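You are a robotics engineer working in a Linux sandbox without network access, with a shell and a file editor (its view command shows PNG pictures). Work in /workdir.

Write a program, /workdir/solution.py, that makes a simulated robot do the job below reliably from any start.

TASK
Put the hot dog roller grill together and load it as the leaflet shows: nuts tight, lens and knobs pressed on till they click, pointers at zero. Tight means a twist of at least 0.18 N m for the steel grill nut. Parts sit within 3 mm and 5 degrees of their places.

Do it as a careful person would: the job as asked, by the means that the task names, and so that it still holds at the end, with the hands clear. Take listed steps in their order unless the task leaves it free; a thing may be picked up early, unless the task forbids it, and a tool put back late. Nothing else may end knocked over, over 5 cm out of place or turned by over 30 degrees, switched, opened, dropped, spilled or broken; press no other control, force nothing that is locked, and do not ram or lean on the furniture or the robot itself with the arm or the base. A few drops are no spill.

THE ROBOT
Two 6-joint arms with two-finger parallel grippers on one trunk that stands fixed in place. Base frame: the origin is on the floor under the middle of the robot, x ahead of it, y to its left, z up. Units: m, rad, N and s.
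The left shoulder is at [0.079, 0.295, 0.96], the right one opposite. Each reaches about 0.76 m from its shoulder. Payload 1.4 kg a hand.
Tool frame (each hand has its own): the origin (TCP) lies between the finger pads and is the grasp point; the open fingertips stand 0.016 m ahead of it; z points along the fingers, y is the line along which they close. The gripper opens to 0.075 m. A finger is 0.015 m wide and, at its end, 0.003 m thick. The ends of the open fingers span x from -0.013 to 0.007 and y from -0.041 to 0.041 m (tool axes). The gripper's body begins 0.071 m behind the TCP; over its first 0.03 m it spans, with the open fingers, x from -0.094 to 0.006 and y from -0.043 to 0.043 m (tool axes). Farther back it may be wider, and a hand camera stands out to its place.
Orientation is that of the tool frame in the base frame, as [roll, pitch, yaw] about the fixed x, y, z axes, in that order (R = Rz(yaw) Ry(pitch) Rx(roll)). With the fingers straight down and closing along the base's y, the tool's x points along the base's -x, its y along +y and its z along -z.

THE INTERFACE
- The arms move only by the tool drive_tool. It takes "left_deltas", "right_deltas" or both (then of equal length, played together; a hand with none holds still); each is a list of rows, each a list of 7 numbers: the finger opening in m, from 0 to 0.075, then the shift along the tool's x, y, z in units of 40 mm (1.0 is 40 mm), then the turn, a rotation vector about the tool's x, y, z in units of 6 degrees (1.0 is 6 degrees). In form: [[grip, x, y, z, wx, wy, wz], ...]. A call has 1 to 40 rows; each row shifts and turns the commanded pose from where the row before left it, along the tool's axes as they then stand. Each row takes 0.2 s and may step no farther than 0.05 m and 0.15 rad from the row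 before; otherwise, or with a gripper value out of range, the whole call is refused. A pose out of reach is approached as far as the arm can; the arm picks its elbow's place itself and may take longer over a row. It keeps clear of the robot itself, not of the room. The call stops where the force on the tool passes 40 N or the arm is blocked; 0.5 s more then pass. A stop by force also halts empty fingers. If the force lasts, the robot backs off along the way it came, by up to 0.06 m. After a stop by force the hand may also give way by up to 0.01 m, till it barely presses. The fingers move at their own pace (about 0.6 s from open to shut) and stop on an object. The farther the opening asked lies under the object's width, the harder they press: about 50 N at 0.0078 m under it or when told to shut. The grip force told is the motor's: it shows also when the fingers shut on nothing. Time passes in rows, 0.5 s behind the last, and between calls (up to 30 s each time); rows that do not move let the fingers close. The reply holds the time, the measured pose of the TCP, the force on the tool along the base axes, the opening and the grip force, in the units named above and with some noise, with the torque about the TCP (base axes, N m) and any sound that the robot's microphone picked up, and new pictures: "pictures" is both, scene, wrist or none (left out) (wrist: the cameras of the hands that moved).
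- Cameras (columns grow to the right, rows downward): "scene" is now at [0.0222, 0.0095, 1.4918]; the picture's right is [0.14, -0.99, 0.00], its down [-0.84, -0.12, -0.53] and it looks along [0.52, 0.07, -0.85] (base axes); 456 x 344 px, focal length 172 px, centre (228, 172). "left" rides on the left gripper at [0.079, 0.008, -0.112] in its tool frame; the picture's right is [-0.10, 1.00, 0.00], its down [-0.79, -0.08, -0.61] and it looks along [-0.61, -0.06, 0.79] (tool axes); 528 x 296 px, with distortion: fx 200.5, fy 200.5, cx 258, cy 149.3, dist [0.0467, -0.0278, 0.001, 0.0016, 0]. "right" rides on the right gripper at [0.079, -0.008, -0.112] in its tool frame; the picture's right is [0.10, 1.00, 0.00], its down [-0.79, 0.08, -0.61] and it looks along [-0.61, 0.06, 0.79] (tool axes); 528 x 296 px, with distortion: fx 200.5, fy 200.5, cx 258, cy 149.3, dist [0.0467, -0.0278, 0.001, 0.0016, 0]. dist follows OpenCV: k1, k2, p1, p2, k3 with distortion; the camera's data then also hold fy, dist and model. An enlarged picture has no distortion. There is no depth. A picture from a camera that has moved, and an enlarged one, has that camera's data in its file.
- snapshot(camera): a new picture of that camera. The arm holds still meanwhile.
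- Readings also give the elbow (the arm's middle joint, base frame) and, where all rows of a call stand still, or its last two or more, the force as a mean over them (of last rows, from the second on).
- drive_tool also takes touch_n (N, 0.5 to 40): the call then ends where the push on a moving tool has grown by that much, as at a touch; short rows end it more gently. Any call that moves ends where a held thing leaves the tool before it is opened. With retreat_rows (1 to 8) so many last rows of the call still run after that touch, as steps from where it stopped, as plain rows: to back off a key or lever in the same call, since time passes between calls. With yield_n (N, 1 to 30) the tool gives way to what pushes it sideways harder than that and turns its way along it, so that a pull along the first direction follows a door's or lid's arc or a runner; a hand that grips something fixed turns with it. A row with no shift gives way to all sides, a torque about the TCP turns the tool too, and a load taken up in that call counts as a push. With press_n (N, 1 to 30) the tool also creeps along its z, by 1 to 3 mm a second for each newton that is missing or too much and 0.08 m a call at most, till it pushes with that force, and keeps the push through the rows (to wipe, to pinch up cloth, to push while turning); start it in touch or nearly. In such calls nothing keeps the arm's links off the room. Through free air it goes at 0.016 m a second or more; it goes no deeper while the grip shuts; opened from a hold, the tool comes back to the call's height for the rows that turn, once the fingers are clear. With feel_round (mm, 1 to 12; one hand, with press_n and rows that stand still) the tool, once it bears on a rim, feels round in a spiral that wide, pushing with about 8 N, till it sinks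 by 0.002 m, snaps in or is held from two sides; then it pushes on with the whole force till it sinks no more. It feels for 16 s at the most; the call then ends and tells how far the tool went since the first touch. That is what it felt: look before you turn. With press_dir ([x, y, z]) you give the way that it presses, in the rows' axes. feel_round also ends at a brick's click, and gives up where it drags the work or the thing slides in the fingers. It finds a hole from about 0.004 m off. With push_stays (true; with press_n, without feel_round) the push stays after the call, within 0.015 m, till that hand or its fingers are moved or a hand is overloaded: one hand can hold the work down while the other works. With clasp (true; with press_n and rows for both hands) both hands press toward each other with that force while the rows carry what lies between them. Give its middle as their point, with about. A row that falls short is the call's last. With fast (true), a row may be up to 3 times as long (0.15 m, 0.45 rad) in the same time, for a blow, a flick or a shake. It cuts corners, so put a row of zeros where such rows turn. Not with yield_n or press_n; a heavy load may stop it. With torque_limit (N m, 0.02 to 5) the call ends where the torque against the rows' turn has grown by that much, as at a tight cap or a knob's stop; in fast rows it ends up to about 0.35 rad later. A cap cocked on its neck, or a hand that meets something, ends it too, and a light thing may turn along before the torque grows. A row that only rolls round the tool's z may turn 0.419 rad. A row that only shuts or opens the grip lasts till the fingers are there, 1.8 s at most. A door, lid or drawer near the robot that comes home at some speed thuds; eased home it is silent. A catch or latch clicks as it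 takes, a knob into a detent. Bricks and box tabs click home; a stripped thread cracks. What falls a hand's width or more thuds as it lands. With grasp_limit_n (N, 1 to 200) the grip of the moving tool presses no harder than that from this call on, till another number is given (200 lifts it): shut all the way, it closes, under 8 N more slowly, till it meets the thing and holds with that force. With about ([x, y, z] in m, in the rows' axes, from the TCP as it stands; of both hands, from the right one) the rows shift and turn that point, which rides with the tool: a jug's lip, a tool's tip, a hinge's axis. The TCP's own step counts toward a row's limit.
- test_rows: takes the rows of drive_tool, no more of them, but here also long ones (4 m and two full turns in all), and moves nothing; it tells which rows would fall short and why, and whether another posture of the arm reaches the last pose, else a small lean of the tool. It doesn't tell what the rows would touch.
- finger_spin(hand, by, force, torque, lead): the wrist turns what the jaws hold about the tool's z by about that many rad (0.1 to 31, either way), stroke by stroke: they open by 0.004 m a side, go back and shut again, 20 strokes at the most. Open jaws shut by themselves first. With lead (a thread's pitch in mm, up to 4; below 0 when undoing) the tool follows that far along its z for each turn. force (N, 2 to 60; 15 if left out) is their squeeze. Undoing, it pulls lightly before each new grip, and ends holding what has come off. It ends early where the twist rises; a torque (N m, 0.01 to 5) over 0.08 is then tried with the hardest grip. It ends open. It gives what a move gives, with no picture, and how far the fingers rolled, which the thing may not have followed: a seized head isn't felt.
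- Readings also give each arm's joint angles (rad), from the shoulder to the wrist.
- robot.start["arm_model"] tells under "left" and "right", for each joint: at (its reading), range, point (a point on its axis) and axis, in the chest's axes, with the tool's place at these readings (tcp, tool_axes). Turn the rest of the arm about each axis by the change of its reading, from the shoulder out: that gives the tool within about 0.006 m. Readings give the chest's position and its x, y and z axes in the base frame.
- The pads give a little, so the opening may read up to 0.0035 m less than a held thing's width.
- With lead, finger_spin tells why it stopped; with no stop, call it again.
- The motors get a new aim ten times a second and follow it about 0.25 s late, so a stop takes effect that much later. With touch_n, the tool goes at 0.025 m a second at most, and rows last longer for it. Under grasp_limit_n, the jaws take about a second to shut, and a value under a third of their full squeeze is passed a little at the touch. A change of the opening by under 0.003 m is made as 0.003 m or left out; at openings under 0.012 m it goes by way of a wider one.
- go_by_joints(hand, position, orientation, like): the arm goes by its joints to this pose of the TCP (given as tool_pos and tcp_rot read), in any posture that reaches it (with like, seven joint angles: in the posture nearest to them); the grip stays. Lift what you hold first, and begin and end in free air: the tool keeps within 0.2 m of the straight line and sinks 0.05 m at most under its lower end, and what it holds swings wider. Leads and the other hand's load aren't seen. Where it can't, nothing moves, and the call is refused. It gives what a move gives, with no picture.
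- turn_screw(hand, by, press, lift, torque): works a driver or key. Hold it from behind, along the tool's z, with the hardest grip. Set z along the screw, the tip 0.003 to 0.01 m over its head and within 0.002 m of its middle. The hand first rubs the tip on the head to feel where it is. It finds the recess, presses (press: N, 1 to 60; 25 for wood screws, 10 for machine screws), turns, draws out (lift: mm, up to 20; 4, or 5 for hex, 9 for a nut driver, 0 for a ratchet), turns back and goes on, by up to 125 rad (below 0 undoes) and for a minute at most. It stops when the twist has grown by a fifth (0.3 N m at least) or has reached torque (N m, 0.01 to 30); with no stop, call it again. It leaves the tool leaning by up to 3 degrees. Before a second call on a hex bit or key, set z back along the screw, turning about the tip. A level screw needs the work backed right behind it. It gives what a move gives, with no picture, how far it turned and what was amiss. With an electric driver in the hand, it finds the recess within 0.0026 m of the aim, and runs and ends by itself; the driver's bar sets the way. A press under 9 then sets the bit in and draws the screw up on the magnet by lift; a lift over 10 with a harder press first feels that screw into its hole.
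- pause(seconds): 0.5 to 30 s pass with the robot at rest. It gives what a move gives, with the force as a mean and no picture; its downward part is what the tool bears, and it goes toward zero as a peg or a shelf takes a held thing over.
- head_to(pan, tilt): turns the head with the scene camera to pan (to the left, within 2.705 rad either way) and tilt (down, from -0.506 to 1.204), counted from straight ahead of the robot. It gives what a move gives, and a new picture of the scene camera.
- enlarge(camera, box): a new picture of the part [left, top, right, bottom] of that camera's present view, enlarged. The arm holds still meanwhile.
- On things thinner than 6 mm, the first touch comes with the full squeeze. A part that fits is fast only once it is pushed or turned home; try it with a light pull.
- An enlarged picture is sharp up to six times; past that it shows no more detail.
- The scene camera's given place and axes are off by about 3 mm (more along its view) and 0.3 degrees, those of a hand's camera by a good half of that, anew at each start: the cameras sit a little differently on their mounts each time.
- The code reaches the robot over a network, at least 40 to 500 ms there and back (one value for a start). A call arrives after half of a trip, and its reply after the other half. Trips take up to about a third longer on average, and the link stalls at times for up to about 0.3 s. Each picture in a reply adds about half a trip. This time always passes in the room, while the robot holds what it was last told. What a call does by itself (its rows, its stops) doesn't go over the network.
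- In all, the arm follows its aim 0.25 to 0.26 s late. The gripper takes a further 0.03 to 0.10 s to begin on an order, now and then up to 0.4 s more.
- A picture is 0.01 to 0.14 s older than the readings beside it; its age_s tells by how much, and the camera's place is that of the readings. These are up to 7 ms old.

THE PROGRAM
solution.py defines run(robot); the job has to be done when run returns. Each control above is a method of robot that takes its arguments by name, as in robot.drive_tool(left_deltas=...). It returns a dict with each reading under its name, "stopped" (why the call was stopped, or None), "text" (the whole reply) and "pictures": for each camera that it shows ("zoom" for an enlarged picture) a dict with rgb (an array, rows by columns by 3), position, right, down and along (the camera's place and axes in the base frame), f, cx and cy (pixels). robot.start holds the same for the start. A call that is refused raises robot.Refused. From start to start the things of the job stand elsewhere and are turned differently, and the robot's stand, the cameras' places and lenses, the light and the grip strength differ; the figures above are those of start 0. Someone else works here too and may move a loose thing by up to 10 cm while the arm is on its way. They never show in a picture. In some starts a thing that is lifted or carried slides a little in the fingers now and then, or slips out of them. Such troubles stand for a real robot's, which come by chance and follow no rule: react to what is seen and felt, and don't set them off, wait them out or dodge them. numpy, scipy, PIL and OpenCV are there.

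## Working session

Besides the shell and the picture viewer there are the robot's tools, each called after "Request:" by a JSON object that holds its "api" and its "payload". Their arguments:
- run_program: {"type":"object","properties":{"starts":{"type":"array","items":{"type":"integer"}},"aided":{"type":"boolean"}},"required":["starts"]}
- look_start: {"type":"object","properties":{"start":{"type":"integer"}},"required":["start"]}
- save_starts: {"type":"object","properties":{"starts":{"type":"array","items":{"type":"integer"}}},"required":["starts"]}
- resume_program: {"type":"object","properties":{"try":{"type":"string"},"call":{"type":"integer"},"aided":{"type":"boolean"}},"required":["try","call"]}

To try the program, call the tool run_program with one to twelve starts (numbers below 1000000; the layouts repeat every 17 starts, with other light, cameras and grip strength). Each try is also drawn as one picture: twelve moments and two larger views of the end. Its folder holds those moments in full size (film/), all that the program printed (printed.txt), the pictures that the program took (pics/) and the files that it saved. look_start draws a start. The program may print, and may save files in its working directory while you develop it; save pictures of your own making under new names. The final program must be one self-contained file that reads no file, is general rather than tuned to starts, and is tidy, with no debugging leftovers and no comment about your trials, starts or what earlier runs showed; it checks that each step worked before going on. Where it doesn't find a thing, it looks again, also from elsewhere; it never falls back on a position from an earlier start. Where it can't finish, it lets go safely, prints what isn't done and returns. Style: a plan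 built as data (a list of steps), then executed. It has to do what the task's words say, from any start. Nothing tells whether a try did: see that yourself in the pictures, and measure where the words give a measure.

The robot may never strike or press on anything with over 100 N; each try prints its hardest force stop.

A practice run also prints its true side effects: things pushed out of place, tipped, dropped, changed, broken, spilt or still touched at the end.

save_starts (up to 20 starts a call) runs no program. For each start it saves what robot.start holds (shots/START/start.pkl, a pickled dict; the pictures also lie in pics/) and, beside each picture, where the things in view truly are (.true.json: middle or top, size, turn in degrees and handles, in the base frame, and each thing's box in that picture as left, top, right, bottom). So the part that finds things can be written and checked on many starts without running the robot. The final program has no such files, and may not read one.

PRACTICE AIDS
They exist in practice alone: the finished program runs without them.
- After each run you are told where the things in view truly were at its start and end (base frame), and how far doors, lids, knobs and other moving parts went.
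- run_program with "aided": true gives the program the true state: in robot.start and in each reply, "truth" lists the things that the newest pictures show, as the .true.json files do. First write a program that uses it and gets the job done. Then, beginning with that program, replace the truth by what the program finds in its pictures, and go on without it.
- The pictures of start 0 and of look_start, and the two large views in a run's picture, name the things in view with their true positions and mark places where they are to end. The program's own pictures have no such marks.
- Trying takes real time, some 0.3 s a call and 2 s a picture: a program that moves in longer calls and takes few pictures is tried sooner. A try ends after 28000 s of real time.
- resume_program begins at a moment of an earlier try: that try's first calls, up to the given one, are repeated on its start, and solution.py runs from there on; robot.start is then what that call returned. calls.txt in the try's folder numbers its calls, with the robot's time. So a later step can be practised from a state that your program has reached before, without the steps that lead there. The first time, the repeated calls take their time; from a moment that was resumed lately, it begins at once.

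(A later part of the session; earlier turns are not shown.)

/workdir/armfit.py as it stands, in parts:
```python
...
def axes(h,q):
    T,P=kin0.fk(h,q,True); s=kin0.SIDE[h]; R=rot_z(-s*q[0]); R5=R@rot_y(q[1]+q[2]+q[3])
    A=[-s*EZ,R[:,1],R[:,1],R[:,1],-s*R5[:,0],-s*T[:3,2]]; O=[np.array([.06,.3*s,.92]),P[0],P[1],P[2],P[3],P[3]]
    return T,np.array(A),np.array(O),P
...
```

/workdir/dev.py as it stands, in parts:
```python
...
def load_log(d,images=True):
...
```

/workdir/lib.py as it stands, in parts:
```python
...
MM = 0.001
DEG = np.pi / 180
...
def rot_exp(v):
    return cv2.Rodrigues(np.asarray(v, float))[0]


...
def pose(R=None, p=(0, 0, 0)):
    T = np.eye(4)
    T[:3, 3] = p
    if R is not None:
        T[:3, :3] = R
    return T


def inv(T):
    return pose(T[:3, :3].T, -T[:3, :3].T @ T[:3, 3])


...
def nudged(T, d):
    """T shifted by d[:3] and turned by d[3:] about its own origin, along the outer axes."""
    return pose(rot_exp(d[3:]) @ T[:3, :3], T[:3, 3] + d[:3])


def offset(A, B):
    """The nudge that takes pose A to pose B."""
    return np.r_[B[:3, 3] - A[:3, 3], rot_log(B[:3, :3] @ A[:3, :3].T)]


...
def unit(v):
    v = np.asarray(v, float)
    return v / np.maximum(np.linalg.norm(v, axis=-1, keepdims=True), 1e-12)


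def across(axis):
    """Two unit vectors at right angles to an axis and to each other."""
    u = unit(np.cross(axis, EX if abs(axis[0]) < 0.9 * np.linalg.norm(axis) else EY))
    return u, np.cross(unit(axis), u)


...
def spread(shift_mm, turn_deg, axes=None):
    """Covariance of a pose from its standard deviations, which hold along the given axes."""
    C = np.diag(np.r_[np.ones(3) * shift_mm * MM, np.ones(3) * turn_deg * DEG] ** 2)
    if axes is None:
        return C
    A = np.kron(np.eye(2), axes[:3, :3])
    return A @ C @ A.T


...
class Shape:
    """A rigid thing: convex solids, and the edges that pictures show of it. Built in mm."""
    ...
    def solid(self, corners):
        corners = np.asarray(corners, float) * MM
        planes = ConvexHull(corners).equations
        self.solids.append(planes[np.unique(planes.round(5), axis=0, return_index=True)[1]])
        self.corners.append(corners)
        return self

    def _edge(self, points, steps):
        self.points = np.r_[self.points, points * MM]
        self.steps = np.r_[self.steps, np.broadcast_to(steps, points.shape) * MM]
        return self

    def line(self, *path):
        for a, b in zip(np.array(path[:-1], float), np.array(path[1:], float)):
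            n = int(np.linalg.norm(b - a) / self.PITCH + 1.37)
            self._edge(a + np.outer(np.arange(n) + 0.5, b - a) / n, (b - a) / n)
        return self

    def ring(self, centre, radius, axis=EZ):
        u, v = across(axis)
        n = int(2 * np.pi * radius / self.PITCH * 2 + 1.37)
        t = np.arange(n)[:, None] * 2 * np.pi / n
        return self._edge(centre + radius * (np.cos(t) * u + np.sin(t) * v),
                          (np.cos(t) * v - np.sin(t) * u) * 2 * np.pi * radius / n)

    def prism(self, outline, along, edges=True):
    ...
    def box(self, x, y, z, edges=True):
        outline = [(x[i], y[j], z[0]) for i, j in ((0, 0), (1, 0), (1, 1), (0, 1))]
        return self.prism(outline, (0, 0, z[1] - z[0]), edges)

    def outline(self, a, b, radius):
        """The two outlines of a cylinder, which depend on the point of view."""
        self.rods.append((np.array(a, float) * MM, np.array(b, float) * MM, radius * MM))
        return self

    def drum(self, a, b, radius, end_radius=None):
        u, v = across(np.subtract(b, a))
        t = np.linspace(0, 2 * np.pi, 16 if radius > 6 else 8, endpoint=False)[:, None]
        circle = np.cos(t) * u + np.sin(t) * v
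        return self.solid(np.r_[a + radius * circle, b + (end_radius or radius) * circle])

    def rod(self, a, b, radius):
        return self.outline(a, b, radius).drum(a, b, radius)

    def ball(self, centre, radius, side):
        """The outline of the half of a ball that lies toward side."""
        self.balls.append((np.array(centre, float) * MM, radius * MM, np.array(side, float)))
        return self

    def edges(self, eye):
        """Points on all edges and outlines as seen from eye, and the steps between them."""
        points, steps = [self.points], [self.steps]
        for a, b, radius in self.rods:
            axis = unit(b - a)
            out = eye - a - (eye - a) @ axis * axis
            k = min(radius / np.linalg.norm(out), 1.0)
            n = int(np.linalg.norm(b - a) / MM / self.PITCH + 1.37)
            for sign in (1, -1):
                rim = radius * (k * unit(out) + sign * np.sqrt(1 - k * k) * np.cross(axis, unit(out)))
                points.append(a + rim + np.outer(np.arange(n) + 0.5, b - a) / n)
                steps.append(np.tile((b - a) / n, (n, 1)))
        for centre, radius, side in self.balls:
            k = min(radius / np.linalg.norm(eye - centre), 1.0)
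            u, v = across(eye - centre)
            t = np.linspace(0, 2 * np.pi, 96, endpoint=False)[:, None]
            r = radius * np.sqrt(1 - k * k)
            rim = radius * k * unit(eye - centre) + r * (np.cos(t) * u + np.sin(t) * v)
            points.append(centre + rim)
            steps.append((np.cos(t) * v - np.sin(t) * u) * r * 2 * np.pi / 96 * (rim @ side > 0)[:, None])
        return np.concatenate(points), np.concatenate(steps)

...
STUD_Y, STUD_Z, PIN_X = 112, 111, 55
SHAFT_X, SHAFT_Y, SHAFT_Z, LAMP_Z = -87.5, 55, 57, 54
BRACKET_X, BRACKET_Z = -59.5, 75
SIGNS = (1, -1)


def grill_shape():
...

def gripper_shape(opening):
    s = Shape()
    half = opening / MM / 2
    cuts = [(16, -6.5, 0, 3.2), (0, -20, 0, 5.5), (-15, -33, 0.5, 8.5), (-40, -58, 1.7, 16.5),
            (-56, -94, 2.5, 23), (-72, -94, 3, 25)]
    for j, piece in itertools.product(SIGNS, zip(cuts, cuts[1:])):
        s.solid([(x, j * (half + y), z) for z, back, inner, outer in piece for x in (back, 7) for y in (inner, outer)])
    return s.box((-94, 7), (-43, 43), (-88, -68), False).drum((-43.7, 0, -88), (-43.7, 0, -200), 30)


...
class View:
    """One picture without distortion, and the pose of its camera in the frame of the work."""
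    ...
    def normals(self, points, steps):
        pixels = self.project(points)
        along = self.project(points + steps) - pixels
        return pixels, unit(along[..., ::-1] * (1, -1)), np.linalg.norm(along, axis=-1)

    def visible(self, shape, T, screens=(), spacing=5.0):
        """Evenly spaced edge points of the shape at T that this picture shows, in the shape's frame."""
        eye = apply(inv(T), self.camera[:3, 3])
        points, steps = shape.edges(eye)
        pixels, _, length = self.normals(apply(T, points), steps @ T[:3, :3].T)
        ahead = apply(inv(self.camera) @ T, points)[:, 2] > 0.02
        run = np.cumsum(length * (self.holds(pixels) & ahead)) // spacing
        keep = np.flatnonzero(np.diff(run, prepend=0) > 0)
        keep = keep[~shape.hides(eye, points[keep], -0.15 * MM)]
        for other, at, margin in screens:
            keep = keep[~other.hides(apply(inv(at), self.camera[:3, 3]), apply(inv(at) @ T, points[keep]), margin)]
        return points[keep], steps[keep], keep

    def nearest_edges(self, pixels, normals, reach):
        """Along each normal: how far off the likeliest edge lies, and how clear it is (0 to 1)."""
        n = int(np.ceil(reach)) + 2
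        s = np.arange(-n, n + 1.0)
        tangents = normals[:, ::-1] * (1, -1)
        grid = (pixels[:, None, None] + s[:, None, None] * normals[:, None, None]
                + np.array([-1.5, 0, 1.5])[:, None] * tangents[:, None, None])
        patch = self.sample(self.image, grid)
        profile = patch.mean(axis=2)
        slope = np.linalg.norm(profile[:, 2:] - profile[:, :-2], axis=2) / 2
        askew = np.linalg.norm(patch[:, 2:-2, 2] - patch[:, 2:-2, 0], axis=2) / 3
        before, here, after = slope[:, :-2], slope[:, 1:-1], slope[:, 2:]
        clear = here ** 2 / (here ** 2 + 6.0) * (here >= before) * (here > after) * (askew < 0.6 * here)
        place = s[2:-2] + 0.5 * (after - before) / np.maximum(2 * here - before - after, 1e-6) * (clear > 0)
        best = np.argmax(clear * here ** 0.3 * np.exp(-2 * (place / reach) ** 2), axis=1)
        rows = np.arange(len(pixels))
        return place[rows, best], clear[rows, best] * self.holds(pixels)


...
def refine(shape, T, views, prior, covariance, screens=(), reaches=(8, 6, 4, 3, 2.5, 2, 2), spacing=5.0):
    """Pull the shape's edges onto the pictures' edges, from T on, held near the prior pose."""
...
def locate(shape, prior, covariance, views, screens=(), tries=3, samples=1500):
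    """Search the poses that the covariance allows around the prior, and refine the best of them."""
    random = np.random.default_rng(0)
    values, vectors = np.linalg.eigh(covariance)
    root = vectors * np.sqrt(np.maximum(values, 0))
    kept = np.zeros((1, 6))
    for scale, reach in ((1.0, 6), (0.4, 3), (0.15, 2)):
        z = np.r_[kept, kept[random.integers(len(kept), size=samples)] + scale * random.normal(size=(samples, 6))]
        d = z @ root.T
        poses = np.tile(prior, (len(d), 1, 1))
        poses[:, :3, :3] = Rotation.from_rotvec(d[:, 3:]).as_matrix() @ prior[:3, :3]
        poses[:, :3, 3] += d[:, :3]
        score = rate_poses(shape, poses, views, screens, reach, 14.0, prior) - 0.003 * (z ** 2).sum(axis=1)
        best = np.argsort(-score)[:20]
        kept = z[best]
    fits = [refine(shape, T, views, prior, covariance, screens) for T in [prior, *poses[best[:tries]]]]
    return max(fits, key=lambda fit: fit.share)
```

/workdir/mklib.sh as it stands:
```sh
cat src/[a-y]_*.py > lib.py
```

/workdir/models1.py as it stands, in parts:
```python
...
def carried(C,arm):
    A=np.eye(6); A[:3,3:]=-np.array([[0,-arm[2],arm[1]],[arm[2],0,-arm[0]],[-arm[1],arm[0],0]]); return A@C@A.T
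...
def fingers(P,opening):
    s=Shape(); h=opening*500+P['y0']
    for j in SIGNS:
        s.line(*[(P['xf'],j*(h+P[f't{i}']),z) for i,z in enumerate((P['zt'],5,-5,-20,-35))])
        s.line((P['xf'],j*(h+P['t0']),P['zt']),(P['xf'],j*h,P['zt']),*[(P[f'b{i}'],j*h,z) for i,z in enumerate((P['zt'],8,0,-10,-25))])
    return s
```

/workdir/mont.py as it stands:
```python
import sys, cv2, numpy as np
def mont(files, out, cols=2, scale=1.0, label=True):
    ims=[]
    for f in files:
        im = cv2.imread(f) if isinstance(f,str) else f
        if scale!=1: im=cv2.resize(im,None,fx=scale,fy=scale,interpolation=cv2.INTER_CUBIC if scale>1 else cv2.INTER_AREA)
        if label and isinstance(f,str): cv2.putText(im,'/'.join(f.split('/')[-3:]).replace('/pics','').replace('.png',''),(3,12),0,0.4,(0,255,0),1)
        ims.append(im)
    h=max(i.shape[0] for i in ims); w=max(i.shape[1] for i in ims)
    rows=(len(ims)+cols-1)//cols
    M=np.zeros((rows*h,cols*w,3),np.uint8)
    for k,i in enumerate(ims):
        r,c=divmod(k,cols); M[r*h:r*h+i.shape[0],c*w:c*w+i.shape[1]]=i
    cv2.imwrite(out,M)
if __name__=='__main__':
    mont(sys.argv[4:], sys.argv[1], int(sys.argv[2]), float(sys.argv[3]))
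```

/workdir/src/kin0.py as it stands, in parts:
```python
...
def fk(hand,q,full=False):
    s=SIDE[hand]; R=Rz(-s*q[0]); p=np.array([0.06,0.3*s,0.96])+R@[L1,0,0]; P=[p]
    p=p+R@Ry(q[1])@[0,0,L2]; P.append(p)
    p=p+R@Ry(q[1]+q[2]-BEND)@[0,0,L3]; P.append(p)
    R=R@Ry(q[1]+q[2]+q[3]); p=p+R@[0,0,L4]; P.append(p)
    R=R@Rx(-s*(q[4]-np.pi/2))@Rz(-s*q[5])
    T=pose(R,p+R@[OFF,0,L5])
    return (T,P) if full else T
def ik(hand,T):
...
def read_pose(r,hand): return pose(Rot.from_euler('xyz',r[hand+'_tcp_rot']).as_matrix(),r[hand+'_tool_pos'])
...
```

Request:
{"api": "run_program", "payload": {"starts": [0], "aided": true}}

```text
start 0: the program ran to its end; ended at 101 s after 73 calls; force stops 1, the hardest at 40 N; side effects: none; picture: runs/011_start0/film.png
truly, at the start (base frame, m): roller grill middle [0.57, 0.015, 0.795], turned -90.0 degrees; black drip pan middle [0.71, -0.352, 0.748], turned -79.0 degrees; grill roller middle [0.462, 0.427, 0.76], turned 2.0 degrees; grill roller middle [0.463, 0.377, 0.76], turned 2.0 degrees; grill roller middle [0.465, 0.327, 0.76], turned 2.0 degrees; grill roller middle [0.467, 0.277, 0.76], turned 2.0 degrees; grill roller middle [0.468, 0.226, 0.76], turned 2.0 degrees; axle cover middle [0.644, 0.315, 0.746], turned -6.0 degrees; axle cover middle [0.768, 0.318, 0.746], turned 57.0 degrees; splash guard middle [0.475, -0.403, 0.782], turned -7.0 degrees; smoked wiener middle [0.468, -0.173, 0.756], turned 0.0 degrees; smoked wiener middle [0.468, -0.223, 0.756], turned 0.0 degrees; smoked wiener middle [0.468, -0.277, 0.756], turned 0.0 degrees; smoked wiener middle [0.468, -0.323, 0.756], turned 0.0 degrees; steel grill nut middle [0.425, 0.138, 0.749], turned -26.0 degrees; grill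 knob middle [0.367, 0.066, 0.751], turned -109.0 degrees
truly, at the end (base frame, m): roller grill middle [0.57, 0.015, 0.795], turned -90.0 degrees; black drip pan middle [0.71, -0.352, 0.748], turned -79.0 degrees; grill roller middle [0.462, 0.427, 0.76], turned 2.0 degrees; grill roller middle [0.463, 0.377, 0.76], turned 2.0 degrees; grill roller middle [0.465, 0.327, 0.76], turned 2.0 degrees; grill roller middle [0.467, 0.277, 0.76], turned 2.0 degrees; grill roller middle [0.468, 0.226, 0.76], turned 2.0 degrees; axle cover middle [0.644, 0.315, 0.746], turned -6.0 degrees; axle cover middle [0.768, 0.318, 0.746], turned 57.0 degrees; splash guard middle [0.475, -0.403, 0.782], turned -7.0 degrees; smoked wiener middle [0.468, -0.173, 0.756], turned 0.0 degrees; smoked wiener middle [0.468, -0.223, 0.756], turned 0.0 degrees; smoked wiener middle [0.468, -0.277, 0.756], turned 0.0 degrees; smoked wiener middle [0.468, -0.323, 0.756], turned 0.0 degrees; steel grill nut middle [0.425, 0.138, 0.749], turned -26.0 degrees; grill knob middle [0.367, 0.066, 0.751], turned -109.0 degrees
.5 -9.6 49.8 -2.2 -4.6 -0.1] [596.5  25.4 803.8] [-3.8  1.7 10. ] [0.03 0.09 0.02]
up [17.2 -9.4 45.9 -2.2 -4.6 -0.1] [597.2  25.6 803.9] [-3.6  1.8  8.6] [0.02 0.03 0.03]
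up [17.1 -9.6 42.2 -2.2 -4.6 -0.1] [597.1  25.4 804.2] [-3.5  1.6  7.7] [ 0.01  0.02 -0.01]
up [17.2 -9.7 38.5 -2.2 -4.6 -0.1] [597.2  25.3 804.5] [-2.   0.9  7.7] [-0.01 -0.01  0.02]
up [17.2 -9.7 34.7 -2.2 -4.6 -0.1] [597.2  25.3 804.7] [-1.6  0.6  6.6] [ 0.    0.   -0.01]
up [17.2 -9.4 31.  -2.2 -4.6 -0.1] [597.2  25.6 805. ] [-1.3  0.5  5.1] [0.02 0.   0.02]
up [17.3 -9.2 27.4 -2.2 -4.5 -0.1] [597.3  25.8 805.4] [-0.8  0.   4. ] [ 0.    0.03 -0.02]
up [17.1 -9.  23.7 -2.2 -4.5 -0.1] [597.1  26.  805.7] [-0.2 -0.   2.7] [-0.02 -0.01  0.05]
up [15.4 -8.1 19.8 -2.  -4.  -0.1] [595.4  26.9 805.8] [-0.4  0.2  2. ] [-0.02 -0.04  0.04]
up [12.8 -6.6 16.3 -1.6 -3.3 -0. ] [592.8  28.4 806.3] [-0.4  0.   1.4] [ 0.   -0.05  0.02]
up [10.8 -5.8 11.9 -1.3 -2.8  0. ] [590.8  29.2 805.9] [-0.2 -0.   1.4] [-0.01 -0.02  0.03]
up [ 8.6 -4.9  8.4 -1.1 -2.2 -0.1] [588.6  30.1 806.4] [-0.3 -0.2  1.2] [-0.03 -0.01  0.  ]
up [ 5.5 -3.5  4.5 -0.7 -1.5 -0.1] [585.5  31.5 806.5] [ 0.5 -0.4  0.6] [-0.04  0.   -0.02]
up [ 2.3 -1.5  0.4 -0.2 -0.7 -0. ] [582.3  33.5 806.4] [-0.8  0.3  0.2] [-0.01 -0.05  0.01]
up [ 0.9 -0.7 -3.4 -0.  -0.2 -0.1] [580.9  34.3 806.6] [ 0.1  0.  -0.2] [ 0.02 -0.02  0.01]
up [-1.1  0.2 -4.2  0.2  0.3 -0. ] [578.9  35.2 809.8] [-0.3  0.3 -0.2] [-0.01 -0.03  0.  ]
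up [-0.7 -0.2 -3.6  0.2  0.3 -0.1] [579.3  34.8 814.4] [-0.2  0.2 -0.1] [ 0.01  0.   -0.04]
up [-0.5  0.2 -4.4  0.2  0.3 -0. ] [579.5  35.2 817.6] [ 0.8 -0.7 -0.3] [ 0.02  0.01 -0.03]
press5 [ 6.  -3.2  5.1 -0.8 -1.6 -0.1] [586.   31.8 805.1] [-0.7  0.2  4.1] [0.01 0.05 0.04]
None
after [ 6.  -3.2  5.1 -0.8 -1.6 -0.1] [586.   31.8 805.1] [-1.2  0.3  4.8] [0.03 0.03 0.  ]
press15 [ 24.9 -13.1   3.1  -3.3  -6.6  -0.1] [604.9  21.9 803.1] [-3.7  1.6 10.5] [0.01 0.06 0.02]
None
after [ 24.9 -13.1   3.1  -3.3  -6.6  -0.1] [604.9  21.9 803.1] [-4.4  1.8 12. ] [ 0.03  0.06 -0.01]
press25 [ 64.7 -33.3   7.3  -9.  -18.   -0. ] [644.7   1.7 807.3] [-6.   2.8 16.6] [ 0.   -0.02 -0.01]
stopped in row 15 (left hand): the force on the tool passed its limit at 40 N (the readings are from after the stop); the commanded pose is now the measured one
after [ 64.6 -33.2   7.3  -9.  -18.   -0. ] [644.6   1.8 807.3] [ 0.3 -0.2  1.5] [-0.02 -0.05 -0.01]
up [ 41.7 -22.5  -4.4  -7.7 -15.4  -0.2] [621.7  12.5 855.6] [ 0.6 -0.5 -0.6] [-0.05  0.02 -0.02]
```

```bash
cd /workdir && cat > t2.py <<'E'
from dev import *
from lib import *
sys.path.insert(0,'src'); import kin0
def jac(h,q): T=kin0.fk(h,q); return np.array([offset(T,kin0.fk(h,q+e*1e-6))/1e-6 for e in np.eye(6)]).T
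L=load_log(11,False); cmd=kin0.read_pose(L[0][3],'left'); D=[];Tq=[]
for n,name,k,r in L:
    for row in k.get('left_deltas',[]): cmd=cmd@pose(rot_exp(np.array(row[4:])*6*DEG),np.array(row[1:4])*.04)
    if 'press_n' in k: break
    if r.get('left_mean force') and n>2:
        q=kin0.ik('left',kin0.read_pose(r,'left')); qc=kin0.ik('left',cmd); F=np.r_[r['left_mean force'],r['left_moment']]
        D.append(qc-q); Tq.append(jac('left',q).T@F); print(n,(np.array(r['left_tool_pos'])*1e3).round(1),(D[-1]/DEG).round(2),F[:3].round(1),Tq[-1].round(2))
print(q)
E
python3 t2.py
```

```text
5 [580.7  33.4 810.7] [-0.15  0.3   0.39 -0.32 -0.17 -0.11] [-0.4  0.1  0.3] [ 0.07 -0.1   0.02  0.07  0.02 -0.03]
7 [580.9  34.  806.2] [-0.08  0.24  0.4  -0.34 -0.13 -0.05] [ 0.3 -0.5  0.2] [ 0.14 -0.17 -0.18 -0.12 -0.03  0.04]
9 [581.6  33.3 805.9] [-0.11  0.4   0.89 -0.81 -0.09  0.03] [-0.1 -0.   0.7] [ 0.06 -0.37 -0.2  -0.03  0.01 -0.03]
11 [582.4  33.3 805.8] [-0.08  0.88  0.75 -0.8  -0.12  0.01] [-0.3  0.1  3.2] [-0.03 -1.72 -0.94 -0.16  0.02  0.03]
13 [583.4  32.8 805.6] [-0.08  1.15  1.   -1.05 -0.16 -0.04] [-0.6  0.2  3.4] [ 0.03 -1.8  -0.92 -0.1   0.03  0.01]
15 [584.8  31.5 805.2] [-0.14  1.46  1.05 -0.89 -0.18 -0.02] [-0.7  0.3  4.7] [ 0.09 -2.5  -1.31 -0.19 -0.05 -0.01]
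17 [586.5  30.7 805. ] [-0.1   1.71  1.28 -0.91 -0.08 -0.03] [-1.1  0.4  5.2] [ 0.07 -2.74 -1.4  -0.19 -0.02  0.03]
19 [587.2  30.3 805. ] [-0.11  2.27  0.98 -0.76 -0.1  -0.03] [-1.4  0.6  6.3] [ 0.05 -3.31 -1.64 -0.17 -0.01 -0.01]
21 [588.7  29.7 804.7] [-0.12  2.54  1.15 -0.81 -0.17 -0.03] [-1.5  0.5  6.9] [ 0.11 -3.62 -1.81 -0.19 -0.02  0.03]
23 [590.7  28.7 804.6] [-0.13  2.77  1.42 -0.79 -0.24 -0.08] [-1.8  1.   7.4] [-0.04 -3.9  -1.91 -0.19  0.05  0.  ]
25 [592.   27.9 804.1] [-0.12  3.15  1.32 -0.61 -0.15 -0.01] [-2.1  1.2  8. ] [-0.04 -4.17 -2.02 -0.19  0.01 -0.02]
27 [593.5  26.6 804.3] [-0.16  3.45  1.53 -0.66 -0.13 -0.03] [-2.5  1.4  8.8] [-0.04 -4.57 -2.17 -0.17  0.02 -0.03]
29 [594.6  26.  803.8] [-0.16  3.73  1.68 -0.8  -0.14 -0.03] [-3.8  1.8  9.6] [ 0.08 -4.88 -2.12  0.01 -0.01  0.02]
31 [596.5  25.4 803.8] [-0.14  4.08  1.71 -0.67 -0.14  0.01] [-3.8  1.7 10. ] [ 0.1  -5.05 -2.21 -0.   -0.01  0.03]
33 [597.2  25.6 803.9] [-0.08  3.57  1.77 -0.17 -0.11  0.05] [-3.6  1.8  8.6] [ 0.02 -4.34 -1.84  0.05  0.02  0.02]
35 [597.1  25.4 804.2] [-0.11  3.19  1.65  0.34 -0.13  0.03] [-3.5  1.6  7.7] [ 0.08 -3.86 -1.59  0.09 -0.01 -0.01]
37 [597.2  25.3 804.5] [-0.11  2.78  1.58  0.81 -0.13  0.03] [-2.   0.9  7.7] [ 0.08 -4.16 -2.09 -0.31 -0.    0.02]
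39 [597.2  25.3 804.7] [-0.11  2.42  1.4   1.35 -0.13  0.03] [-1.6  0.6  6.6] [ 0.09 -3.62 -1.85 -0.31 -0.02 -0.  ]
41 [597.2  25.6 805. ] [-0.08  2.12  1.12  1.93 -0.11  0.05] [-1.3  0.5  5.1] [ 0.07 -2.72 -1.37 -0.2   0.01  0.01]
43 [597.3  25.8 805.4] [-0.06  1.67  1.22  2.18 -0.1   0.07] [-0.8  0.   4. ] [ 0.23 -2.17 -1.16 -0.22 -0.07  0.01]
45 [597.1  26.  805.7] [-0.05  1.44  0.81  2.82 -0.09  0.08] [-0.2 -0.   2.7] [ 0.02 -1.55 -0.9  -0.25  0.    0.05]
47 [595.4  26.9 805.8] [-0.04  1.09  0.82  2.59 -0.07  0.07] [-0.4  0.2  2. ] [-0.03 -1.11 -0.6  -0.14  0.02  0.03]
49 [592.8  28.4 806.3] [-0.02  0.86  0.77  2.06 -0.06  0.02] [-0.4  0.   1.4] [ 0.07 -0.8  -0.43 -0.11  0.01  0.01]
51 [590.8  29.2 805.9] [-0.07  0.55  0.57  1.99 -0.16  0.02] [-0.2 -0.   1.4] [ 0.04 -0.8  -0.46 -0.13 -0.    0.03]
53 [588.6  30.1 806.4] [-0.06  0.33  0.43  1.73 -0.04  0.06] [-0.3 -0.2  1.2] [ 0.2  -0.68 -0.39 -0.1  -0.07  0.03]
55 [585.5  31.5 806.5] [-0.08  0.21  0.04  1.43 -0.05  0.08] [ 0.5 -0.4  0.6] [ 0.11 -0.44 -0.38 -0.21 -0.07  0.01]
57 [582.3  33.5 806.4] [-0.06 -0.01 -0.13  0.85 -0.11  0.02] [-0.8  0.3  0.2] [ 0.02 -0.03  0.12  0.13  0.01  0.  ]
59 [580.9  34.3 806.6] [-0.04 -0.35 -0.17  0.71 -0.05  0.08] [ 0.1  0.  -0.2] [-0.04  0.12  0.04 -0.01  0.04 -0.01]
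61 [578.9  35.2 809.8] [-0.05 -0.38 -0.11  0.11 -0.07  0.01] [-0.3  0.3 -0.2] [-0.05  0.13  0.14  0.08  0.02 -0.01]
63 [579.3  34.8 814.4] [-0.06 -0.52  0.3  -0.16 -0.02  0.1 ] [-0.2  0.2 -0.1] [ 0.    0.08  0.1   0.07 -0.   -0.04]
65 [579.5  35.2 817.6] [-0.02 -0.56  0.19 -0.01 -0.05  0.04] [ 0.8 -0.7 -0.3] [ 0.19  0.03 -0.17 -0.2  -0.05 -0.02]
[0.4747 1.0787 0.8778 0.6684 1.5907 0.0322]
```

```bash
cd /workdir && cat > t2.py <<'E'
from dev import *
from lib import *
sys.path.insert(0,'src'); import kin0
from models1 import carried
def jac(h,q): T=kin0.fk(h,q); return np.array([offset(T,kin0.fk(h,q+e*1e-6))/1e-6 for e in np.eye(6)]).T
S=grill_shape(); ims={}
for c,run in enumerate(['runs/009_start0','runs/009_start6','runs/009_start11']):
    L=load_log(run); G=pose(None,(.57,.015,.74)); Q=[];U=[]; prev=None
    for n,name,k,r in L:
        if 'left_tool_pos' in r: last=r
        if name=='enlarge':
            T=kin0.read_pose(last,'left'); v=View(r['pictures']['zoom']); scr=[(gripper_shape(.03),T,3*MM)]
            C=carried(spread(6,3),G[:3,3]-T[:3,3])
            f=locate(S,G,C,[v],scr,samples=5000) if prev is None else refine(S,prev,[v],G,C,scr)
            prev=f.T; U.append(G@inv(f.T)@T); Q.append(kin0.ik('left',T))
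    Q=np.array(Q); J=jac('left',Q[0]); u=np.array([1e3]*3+[57.3]*3)
    E=np.array([offset(U[0],x)-offset(kin0.fk('left',Q[0]),kin0.fk('left',q)) for x,q in zip(U,Q)])
    def model(p):
        b=np.abs(p[:6])*DEG; s=np.clip(p[6:12],-1,1)*b; out=[s]
        for d in np.diff(Q,axis=0): s=np.clip(s-d,-b,b); out.append(s)
        return np.array(out)@J.T
    def res(p): r=(E-model(p))*u*[1,1,1,5,5,5]; return (r-r.mean(0)).ravel()
    o=least_squares(res,np.r_[[.05]*6,[0.]*6],diff_step=None,x_scale=.05)
    print('half backlash',np.abs(o.x[:6]).round(3),'before',(E*u).std(0).round(2),'after',((E-model(o.x))*u).std(0).round(2))
E
python3 t2.py
```

```text
half backlash [0.145 0.004 0.    0.007 0.034 0.021] before [0.33 0.63 0.17 0.03 0.05 0.05] after [0.2  0.29 0.16 0.03 0.05 0.04]
half backlash [0.126 0.003 0.011 0.006 0.004 0.001] before [0.37 0.66 0.15 0.03 0.03 0.07] after [0.25 0.39 0.15 0.03 0.03 0.04]
half backlash [0.107 0.003 0.    0.016 0.025 0.021] before [0.37 0.62 0.19 0.03 0.05 0.05] after [0.24 0.35 0.18 0.03 0.05 0.04]
```

```bash
cd /workdir && cat > t2.py <<'E'
from dev import *
from lib import *
sys.path.insert(0,'src'); import kin0
E=[];DQ=[];DC=[]
for c,run in enumerate(['runs/009_start0','runs/009_start6','runs/009_start11']):
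    L=load_log(run,False); cmd=kin0.read_pose(L[0][3],'left'); qs=[];qc=[]
    for n,name,k,r in L:
        for row in k.get('left_deltas',[]): cmd=cmd@pose(rot_exp(np.array(row[4:])*6*DEG),np.array(row[1:4])*.04)
        if 'left_deltas' in k and r['stopped']: break
        if len(k.get('left_deltas',[]))==1 or name=='pause': qs.append(kin0.ik('left',kin0.read_pose(r,'left'))); qc.append(kin0.ik('left',cmd))
    qs=np.array(qs)/DEG; qc=np.array(qc)/DEG; E.append(qc[1:]-qs[:-1]); DQ.append(np.diff(qs,axis=0)); DC.append(np.diff(qc,axis=0))
E,DQ,DC=map(np.concatenate,(E,DQ,DC)); ims=[]
for j in range(6):
    X=np.c_[E[:,j],DC[:,j],np.sign(DC[:,j])*(abs(DC[:,j])>.01),np.ones(len(E))]; b=np.linalg.lstsq(X,DQ[:,j],rcond=None)[0]; print(j,b.round(2),'sd dq',DQ[:,j].std().round(3),'res',(DQ[:,j]-X@b).std().round(3))
    im=np.full((400,400,3),255,np.uint8); s=190/np.abs(E[:,j]).max(); cv2.line(im,(0,200),(400,200),(0,0,0)); cv2.line(im,(200,0),(200,400),(0,0,0)); cv2.line(im,(0,400),(400,0),(200,200,200))
    for e,d,c in zip(E[:,j],DQ[:,j],DC[:,j]): cv2.circle(im,(int(200+e*s),int(200-d*s)),2,(0,0,255) if c>.01 else (255,0,0) if c<-.01 else (0,160,0),-1)
    cv2.putText(im,f'j{j+1} range {np.abs(E[:,j]).max():.2f}',(5,15),0,.5,(0,0,0)); ims.append(im)
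R=DQ-np.c_[E,DC]@np.linalg.lstsq(np.c_[E,DC],DQ,rcond=None)[0]; print(R.std(0)); print(np.corrcoef(R.T).round(2))
mont(ims,'v/a.png',3)
E
python3 t2.py
```

```text
0 [ 0.3   0.22 -0.   -0.  ] sd dq 0.064 res 0.053
1 [ 0.35  0.09 -0.02  0.04] sd dq 0.296 res 0.216
2 [ 0.59 -0.01 -0.01 -0.05] sd dq 0.727 res 0.48
3 [ 0.53  0.05 -0.02  0.06] sd dq 0.442 res 0.297
4 [ 0.27  0.25 -0.01  0.02] sd dq 0.118 res 0.091
5 [ 0.2   0.47 -0.02  0.01] sd dq 0.096 res 0.066
[0.0519 0.2105 0.4709 0.2919 0.0905 0.0651]
[[ 1.   -0.03  0.04 -0.04  0.42  0.35]
 [-0.03  1.   -0.85  0.86  0.13  0.  ]
 [ 0.04 -0.85  1.   -0.96 -0.12 -0.01]
 [-0.04  0.86 -0.96  1.    0.14  0.03]
 [ 0.42  0.13 -0.12  0.14  1.    0.37]
 [ 0.35  0.   -0.01  0.03  0.37  1.  ]]
```

View /workdir/v/a.png

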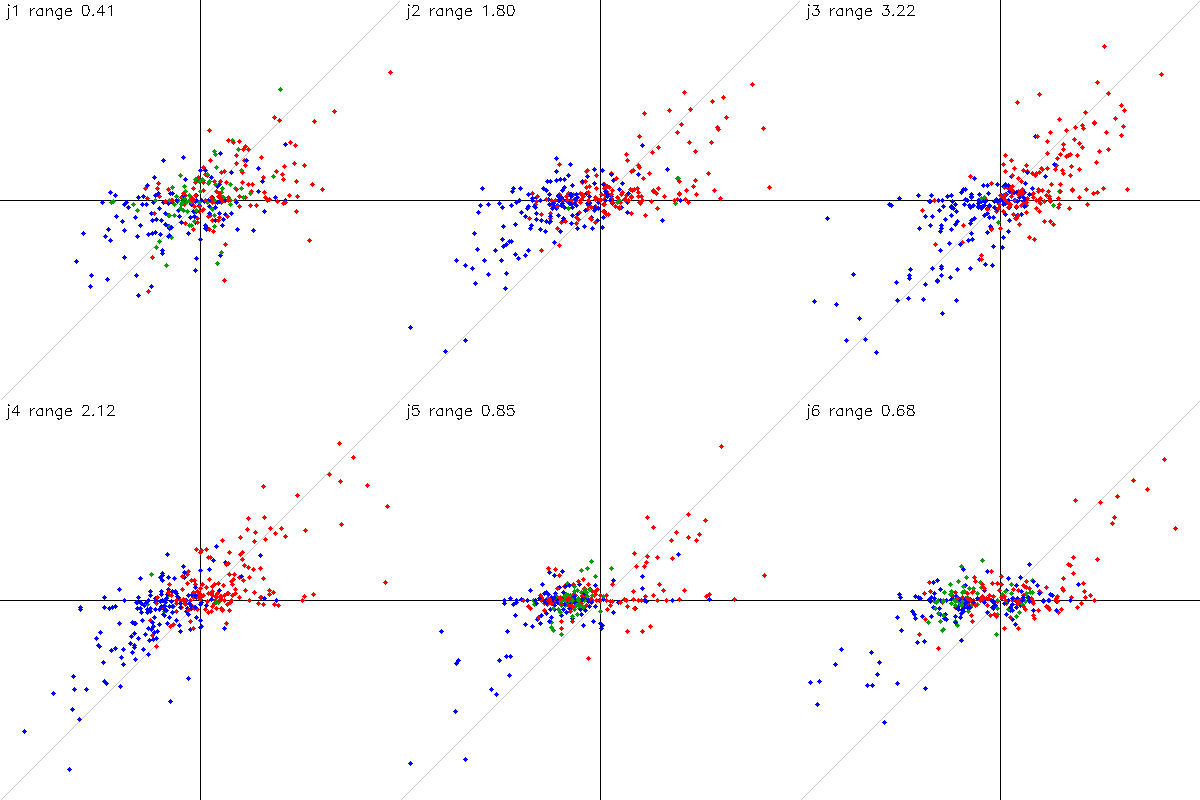

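```bash
cd /workdir && cp lib.py lib_old.py && cat > src/a_geom.py <<'E'
"""Assemble the hot dog roller grill and load it.

The head camera finds the grill and its parts by fitting edge models to enlarged pictures. The hand
cameras correct the arms' own readings against the same models, and guide each grasp and each fit.
The job is the list of steps that make_plan returns; run works through it.
"""
import itertools
from dataclasses import dataclass, field

import cv2
import numpy as np
from scipy.spatial import ConvexHull
from scipy.spatial.transform import Rotation

MM = 0.001
DEG = np.pi / 180
EX, EY, EZ = np.eye(3)
SIGNS = (1, -1)


# ---------------------------------------------------------------- poses (4 x 4 matrices, or stacks of them)

def skew(v):
    return np.array([[0, -v[2], v[1]], [v[2], 0, -v[0]], [-v[1], v[0], 0]], float)


def pose(R=np.eye(3), p=(0, 0, 0)):
    R, p = np.asarray(R, float), np.asarray(p, float)
    T = np.zeros(np.broadcast_shapes(R.shape[:-2], p.shape[:-1]) + (4, 4))
    T[..., :3, :3], T[..., :3, 3], T[..., 3, 3] = R, p, 1
    return T


def turn(axis, angle):
    K, a = skew(axis), np.asarray(angle, float)[..., None, None]
    return pose(np.eye(3) + np.sin(a) * K + (1 - np.cos(a)) * (K @ K))


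def at(x=0.0, y=0.0, z=0.0):
    return pose(p=np.stack(np.broadcast_arrays(x, y, z), axis=-1))


def inv(T):
    R = np.swapaxes(T[..., :3, :3], -1, -2)
    return pose(R, -(R @ T[..., :3, 3:])[..., 0])


def apply(T, points):
    origin = T[:3, 3] if T.ndim == 2 else T[..., None, :3, 3]
    return np.asarray(points, float) @ np.swapaxes(T[..., :3, :3], -1, -2) + origin


def shifted(T, d):
    return pose(T[..., :3, :3], T[..., :3, 3] + d)


def nudged(T, d):
    """T shifted by d[:3] and turned by d[3:] about its own origin, along the outer axes."""
    d = np.array(d, float)
    return pose(Rotation.from_rotvec(d[..., 3:]).as_matrix() @ T[..., :3, :3], T[..., :3, 3] + d[..., :3])


def offset(A, B):
    """The nudge that takes pose A to pose B."""
    R = B[..., :3, :3] @ np.swapaxes(A[..., :3, :3], -1, -2)
    return np.concatenate([B[..., :3, 3] - A[..., :3, 3], Rotation.from_matrix(R).as_rotvec()], axis=-1)


def norm(v):
    return np.linalg.norm(v, axis=-1)


def unit(v):
    return np.asarray(v, float) / np.maximum(norm(v), 1e-12)[..., None]


def across(axis):
    """Two unit vectors at right angles to an axis and to each other."""
    u = unit(np.cross(axis, EX if abs(axis[0]) < 0.9 * norm(axis) else EY))
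    return u, np.cross(unit(axis), u)


def heading(T):
    return np.arctan2(T[..., 1, 0], T[..., 0, 0])


def level(T, z):
    """The upright pose at height z with the place and heading of T."""
    return at(T[..., 0, 3], T[..., 1, 3], z) @ turn(EZ, heading(T))


def wrapped(angle, period=2 * np.pi):
    return (angle + period / 2) % period - period / 2


def spread(shift_mm, turn_deg, axes=np.eye(4)):
    """Covariance of a pose from its standard deviations, which hold along the given axes."""
    A = np.kron(np.eye(2), axes[:3, :3]) * np.r_[np.ones(3) * shift_mm * MM, np.ones(3) * turn_deg * DEG]
    return A @ A.T


def grid(*ranges):
    """All combinations of the ranges' values, as one flat array per range."""
    return [a.ravel() for a in np.meshgrid(*[np.asarray(r, float) for r in ranges], indexing="ij")]


E
python3 - <<'E'
import re
s=open('src/b_shape.py').read()
s=s.replace('''    def edges(self, eye):''','''    def add(self, other, T):
        for planes, corners in zip(other.solids, other.corners):
            normals = planes[:, :3] @ T[:3, :3].T
            self.solids.append(np.c_[normals, planes[:, 3] - normals @ T[:3, 3]])
            self.corners.append(apply(T, corners))
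        self.rods += [(apply(T, a), apply(T, b), radius) for a, b, radius in other.rods]
        self.balls += [(apply(T, centre), radius, T[:3, :3] @ side) for centre, radius, side in other.balls]
        return self._edge(apply(T, other.points) / MM, other.steps @ T[:3, :3].T / MM)

    def edges(self, eye):''')
s=s.replace('np.linalg.norm(','norm(')
s=s.replace('''        u, v = across(axis)
        n = int(2 * np.pi * radius''','''        u, v = across(axis)
        n = int(2 * np.pi * radius''').replace("self._edge(centre + radius","self._edge(np.array(centre) + radius").replace("np.r_[a + radius * circle, b + (end_radius or radius) * circle]","np.r_[radius * circle + a, (end_radius or radius) * circle + b]")
s=s.replace("+ 1.37)",") + 1").replace("self.PITCH ) + 1","self.PITCH) + 1").replace("* 2 ) + 1","* 2) + 1")
open('src/b_shape.py','w').write(s)
s=open('src/c_kit.py').read()
s=s.replace("SIGNS = (1, -1)\n","")
s=s[:s.index("def gripper_shape")]
s+='''def pan_shape():
    s = Shape().box((-85, 85), (-64, 64), (0, 2), False)
    for j in SIGNS:
        s.box((-84, 84), (j * 63.5, j * 65), (1, 16), False).box((j * 84.5, j * 86), (-63, 63), (1, 16), False)
        for inward, z in ((0, 0.7), (0, 16), (1.5, 2.2)):
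            s.line((-81, j * (65 - inward), z), (81, j * (65 - inward), z))
            s.line((j * (86 - inward), -60, z), (j * (86 - inward), 60, z))
    return s


def roller_shape():
    s = Shape().rod((-87.3, 0, 0), (87.3, 0, 0), 10.9)
    for j in SIGNS:
        s.rod((j * 88.3, 0, 0), (j * 102, 0, 0), 3.95)
        for x, radius in ((87.3, 10.9), (88.3, 9.9), (102, 3.95), (103, 2.95)):
            s.ring((j * x, 0, 0), radius, EX)
    return s


def cover_shape():
    s = Shape().box((-76, 76), (-20, 20), (0, COVER_HEIGHT))
    for x in (-PIN_X, 0, PIN_X):
        s.ring((x, 0, COVER_HEIGHT), 3.5)
    return s


def nut_shape():
    s = Shape().outline((0, 0, 6.2), (0, 0, 16.8), 14.6).drum((0, 0, 6.2), (0, 0, 18), 14.3, 14)
    s.rod((0, 0, 0), (0, 0, 6.2), 8.3)
    for z, radius in ((0, 8.3), (6.2, 14.6), (18, 14), (18, 3.25)):
        s.ring((0, 0, z), radius)
    return s


def lens_shape():
    s = Shape().rod((0, 0, 0), (0, 0, 9), 10).ring((0, 0, 0), 10).ring((0, 0, 9), 10).ball((0, 0, 8.5), 10, EZ)
    return s.drum((0, 0, 9), (0, 0, 14), 9.5, 8).drum((0, 0, 14), (0, 0, 18), 8, 3)


def knob_shape():
    s = Shape().rod((0, 0, 0.7), (0, 0, 10.5), 14.6).rod((0, 0, 10.5), (0, 0, 19.7), 14.15)
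    s.drum((0, 0, 19.7), (0, 0, 21.7), 14.15, 12.2)
    for z, radius in ((0.7, 14.6), (19.7, 14.15), (21.7, 12.2)):
        s.ring((0, 0, z), radius)
    return s.line(*[(x, y, 22.1) for x, y in ((2, 1.4), (12.1, 1.4), (12.1, -1.4), (2, -1.4), (2, 1.4))])


def guard_shape():
    return Shape().box((-90, 90), (-2, 2), (0, 66)).box((-90, 90), (-2.9, 2.9), (66, 76))


def wiener_shape():
    s = Shape().rod((-65, 0, 0), (65, 0, 0), 9.9)
    for j in SIGNS:
        s.ball((j * 65, 0, 0), 9.9, j * EX).drum((j * 65, 0, 0), (j * 73, 0, 0), 9.5, 5)
    return s


def leaflet_shape():
    """The leaflet on its stand and the wall behind it, in the grill's frame."""
    s = Shape().prism([(122, -215, 0), (122, -215, 82), (247, -215, 355), (290, -215, 355), (290, -215, 0)],
                      (0, 430, 0), False)
    return s.box((280, 330), (-900, 900), (0, 600), False)


# ---------------------------------------------------------------- the hand (mm, in the tool frame)

TIP_Z = 16
FINGER_CUTS = [(TIP_Z, -6.5, 3.0), (5, -15, 4.6), (-5, -23, 6.2), (-20, -37, 11), (-40, -58, 19), (-56, -94, 23),
               (-72, -94, 25)]  # height, back edge, thickness


def hand_shape(opening):
    s, half = Shape(), opening / MM / 2
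    for j, piece in itertools.product(SIGNS, zip(FINGER_CUTS, FINGER_CUTS[1:])):
        s.solid([(x, j * (half + y), z) for z, back, thick in piece for x in (back, 7) for y in (0, thick)])
    return s.box((-94, 7), (-43, 43), (-88, -68), False).drum((-43.7, 0, -88), (-43.7, 0, -200), 30)


def finger_outlines(opening):
    """The outlines of the fingers as the hand's camera sees them."""
    s, half = Shape(), opening / MM / 2
    outer = [(7, 17.3, -35), (7, 10.85, -20), (7, 5.9, -5), (7, 4.5, 5), (7, 2.5, TIP_Z)]
    inner = [(7, 0, TIP_Z), (-4.6, 0, TIP_Z), (-11.8, 0, 8), (-18.4, 0, 0), (-24.6, 0, -10), (-35.1, 0, -25)]
    for j in SIGNS:
        s.line(*[(x, j * (half + y), z) for x, y, z in outer + inner])
    return s


def finger_points(opening):
    """Points all over the lower part of the fingers."""
    heights, backs, thicks = np.array(FINGER_CUTS[::-1], float).T
    z, u, v, j = grid((16, 13, 10, 7, 3, -1, -6, -12, -19, -27, -36), np.linspace(0, 1, 5), (0, 1), SIGNS)
    x = 7 + u * (np.interp(z, heights, backs) - 7)
    return np.c_[x, j * (opening / MM / 2 + v * np.interp(z, heights, thicks)), z] * MM


def body_points(opening):
    """Points on the rest of the hand: the roots of the fingers, the body, the camera and the wrist."""
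    root = opening / MM / 2 + 22
    parts = [grid(np.linspace(-70, 7, 6), np.linspace(-root, root, 5), [-48]),
             grid(np.linspace(-94, 7, 7), np.linspace(-1, 1, 7) * max(45, root), (-66, -100)),
             grid((20, 40, 60), (-15, 15), [-105]), grid((70, 94), (-22, 0, 22), (-99, -128)),
             grid((-78, -44, -10), (-34, 0, 34), (-130, -165, -200))]
    return np.concatenate([np.c_[tuple(p)] for p in parts]) * MM


'''
s=s.replace("BRACKET_X, BRACKET_Z = -59.5, 75\n","BRACKET_X, BRACKET_Z = -59.5, 75\nCOVER_HEIGHT = 12\n")
open('src/c_kit.py','w').write(s)
s=open('src/d_vision.py').read()
s=s.replace('''        d = z @ root.T
        poses = np.tile(prior, (len(d), 1, 1))
        poses[:, :3, :3] = Rotation.from_rotvec(d[:, 3:]).as_matrix() @ prior[:3, :3]
        poses[:, :3, 3] += d[:, :3]
''','''        poses = nudged(prior, z @ root.T)
''').replace("np.linalg.norm(along, axis=-1)","norm(along)").replace("np.linalg.norm(profile[:, 2:] - profile[:, :-2], axis=2)","norm(profile[:, 2:] - profile[:, :-2])").replace("np.linalg.norm(patch[:, 2:-2, 2] - patch[:, 2:-2, 0], axis=2)","norm(patch[:, 2:-2, 2] - patch[:, 2:-2, 0])").replace("other, at, margin","other, place, margin").replace("inv(at)","inv(place)")
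open('src/d_vision.py','w').write(s)
E
cat > src/e_kinematics.py <<'E'
# ---------------------------------------------------------------- kinematics of the arms

SIDES = {"left": 1, "right": -1}
SHOULDER = np.array([0.06, 0.3, 0.96])
HUB, UPPER_ARM, FOREARM, WRIST, PALM, ASIDE, ELBOW_ZERO = 0.02, 0.264, 0.2523, 0.074, 0.1664, 0.0437, 0.2404
JOINT_MIN = np.array([-1.5, -1.535, 0.035, -1.535, 0.035, -2.059])
JOINT_MAX = np.array([1.9, 2.059, 3.054, 1.535, 3.106, 2.059])
JOINT_STIFFNESS = np.array([80, 80, 80, 10, 10, 10.0])
PARKED = np.array([-1.0, -0.3, 2.0, 1.4, 1.57, 0])
FINGERS_DOWN = turn(EY, np.pi)


def shoulder(side):
    return SHOULDER * (1, SIDES[side], 1)


def links(side, q):
    """The poses of the elbow, the wrist and the tool."""
    s, q = SIDES[side], np.moveaxis(np.asarray(q, float), -1, 0)
    elbow = at(*shoulder(side)) @ turn(EZ, -s * q[0]) @ at(x=HUB) @ turn(EY, q[1]) @ at(z=UPPER_ARM)
    wrist = elbow @ turn(EY, q[2] - ELBOW_ZERO) @ at(z=FOREARM) @ turn(EY, q[3] + ELBOW_ZERO)
    tool = wrist @ at(z=WRIST) @ turn(EX, s * (np.pi / 2 - q[4])) @ turn(EZ, -s * q[5]) @ at(ASIDE, 0, PALM)
    return elbow, wrist, tool


def forward(side, q):
    return links(side, q)[2]


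def inverse(side, T):
    """The joint angles for a pose of the tool, and how far (m) it lies inside the arm's range."""
    s, R = SIDES[side], T[..., :3, :3]
    w = T[..., :3, 3] - R @ (ASIDE, 0, PALM) - shoulder(side)
    swing = np.arctan2(w[..., 1], w[..., 0])
    local = turn(EZ, -swing) @ pose(R)
    pitch = np.arctan2(local[..., 0, 2], local[..., 2, 2]) % (2 * np.pi)
    lean = -np.arcsin(np.clip(local[..., 1, 2], -1, 1))
    roll = heading(turn(EX, -lean) @ turn(EY, -pitch) @ local)
    out, up = norm(w[..., :2]) - HUB - WRIST * np.sin(pitch), w[..., 2] - WRIST * np.cos(pitch)
    span = np.hypot(out, up)
    bend = np.arccos(np.clip((span ** 2 - UPPER_ARM ** 2 - FOREARM ** 2) / (2 * UPPER_ARM * FOREARM), -1, 1))
    upper = np.arctan2(out, up) - np.arctan2(FOREARM * np.sin(bend), UPPER_ARM + FOREARM * np.cos(bend))
    q = np.stack([-s * swing, upper, bend + ELBOW_ZERO, pitch - upper - bend - ELBOW_ZERO, np.pi / 2 - s * lean,
                  -s * roll], axis=-1)
    to_limits = np.minimum(q - JOINT_MIN, JOINT_MAX - q).min(axis=-1)
    return q, np.minimum(UPPER_ARM + FOREARM - span, 0.1 * to_limits)


def jacobian(side, q):
    return offset(forward(side, q), forward(side, q + 1e-6 * np.eye(6))).T / 1e-6


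def pinch(point, yaw, tilt, depth):
    """Poses of the tool with its fingers level on both sides of a point and their lowest corner depth below it.

    The fingers point down and, by tilt, toward yaw; the camera is on the other side. In mm and degrees.
    """
    tilt = np.asarray(tilt) * DEG
    reach = TIP_Z - (depth - 7 * np.abs(np.sin(tilt))) / np.cos(tilt)
    return (at(*[np.asarray(c) * MM for c in point]) @ turn(EZ, np.asarray(yaw) * DEG) @ FINGERS_DOWN
            @ turn(EY, -tilt) @ at(z=-reach * MM))


E
sh mklib.sh; python3 - <<'E'
from lib import *
import sys; sys.path.insert(0,'src'); import kin0
q=np.array([[.3,.5,1.2,.4,1.3,.7],[.1,.2,1.9,.9,1.9,-1.7]])
for h in SIDES:
    T=forward(h,q); print(np.abs(T[1]-kin0.fk(h,q[1])).max(), np.abs(inverse(h,T)[0]-q).max(), inverse(h,T[0])[1])
print(pinch((0,0,0),0,30,5).round(3)); print(grill_shape().points.shape)
E
```

```text
2.220446049250313e-16 4.996003610813204e-16 0.05826500574224719
2.220446049250313e-16 4.996003610813204e-16 0.05826500574224719
[[-0.866  0.     0.5   -0.007]
 [ 0.     1.     0.     0.   ]
 [-0.5    0.    -0.866  0.012]
 [ 0.     0.     0.     1.   ]]
(6880, 3)
```

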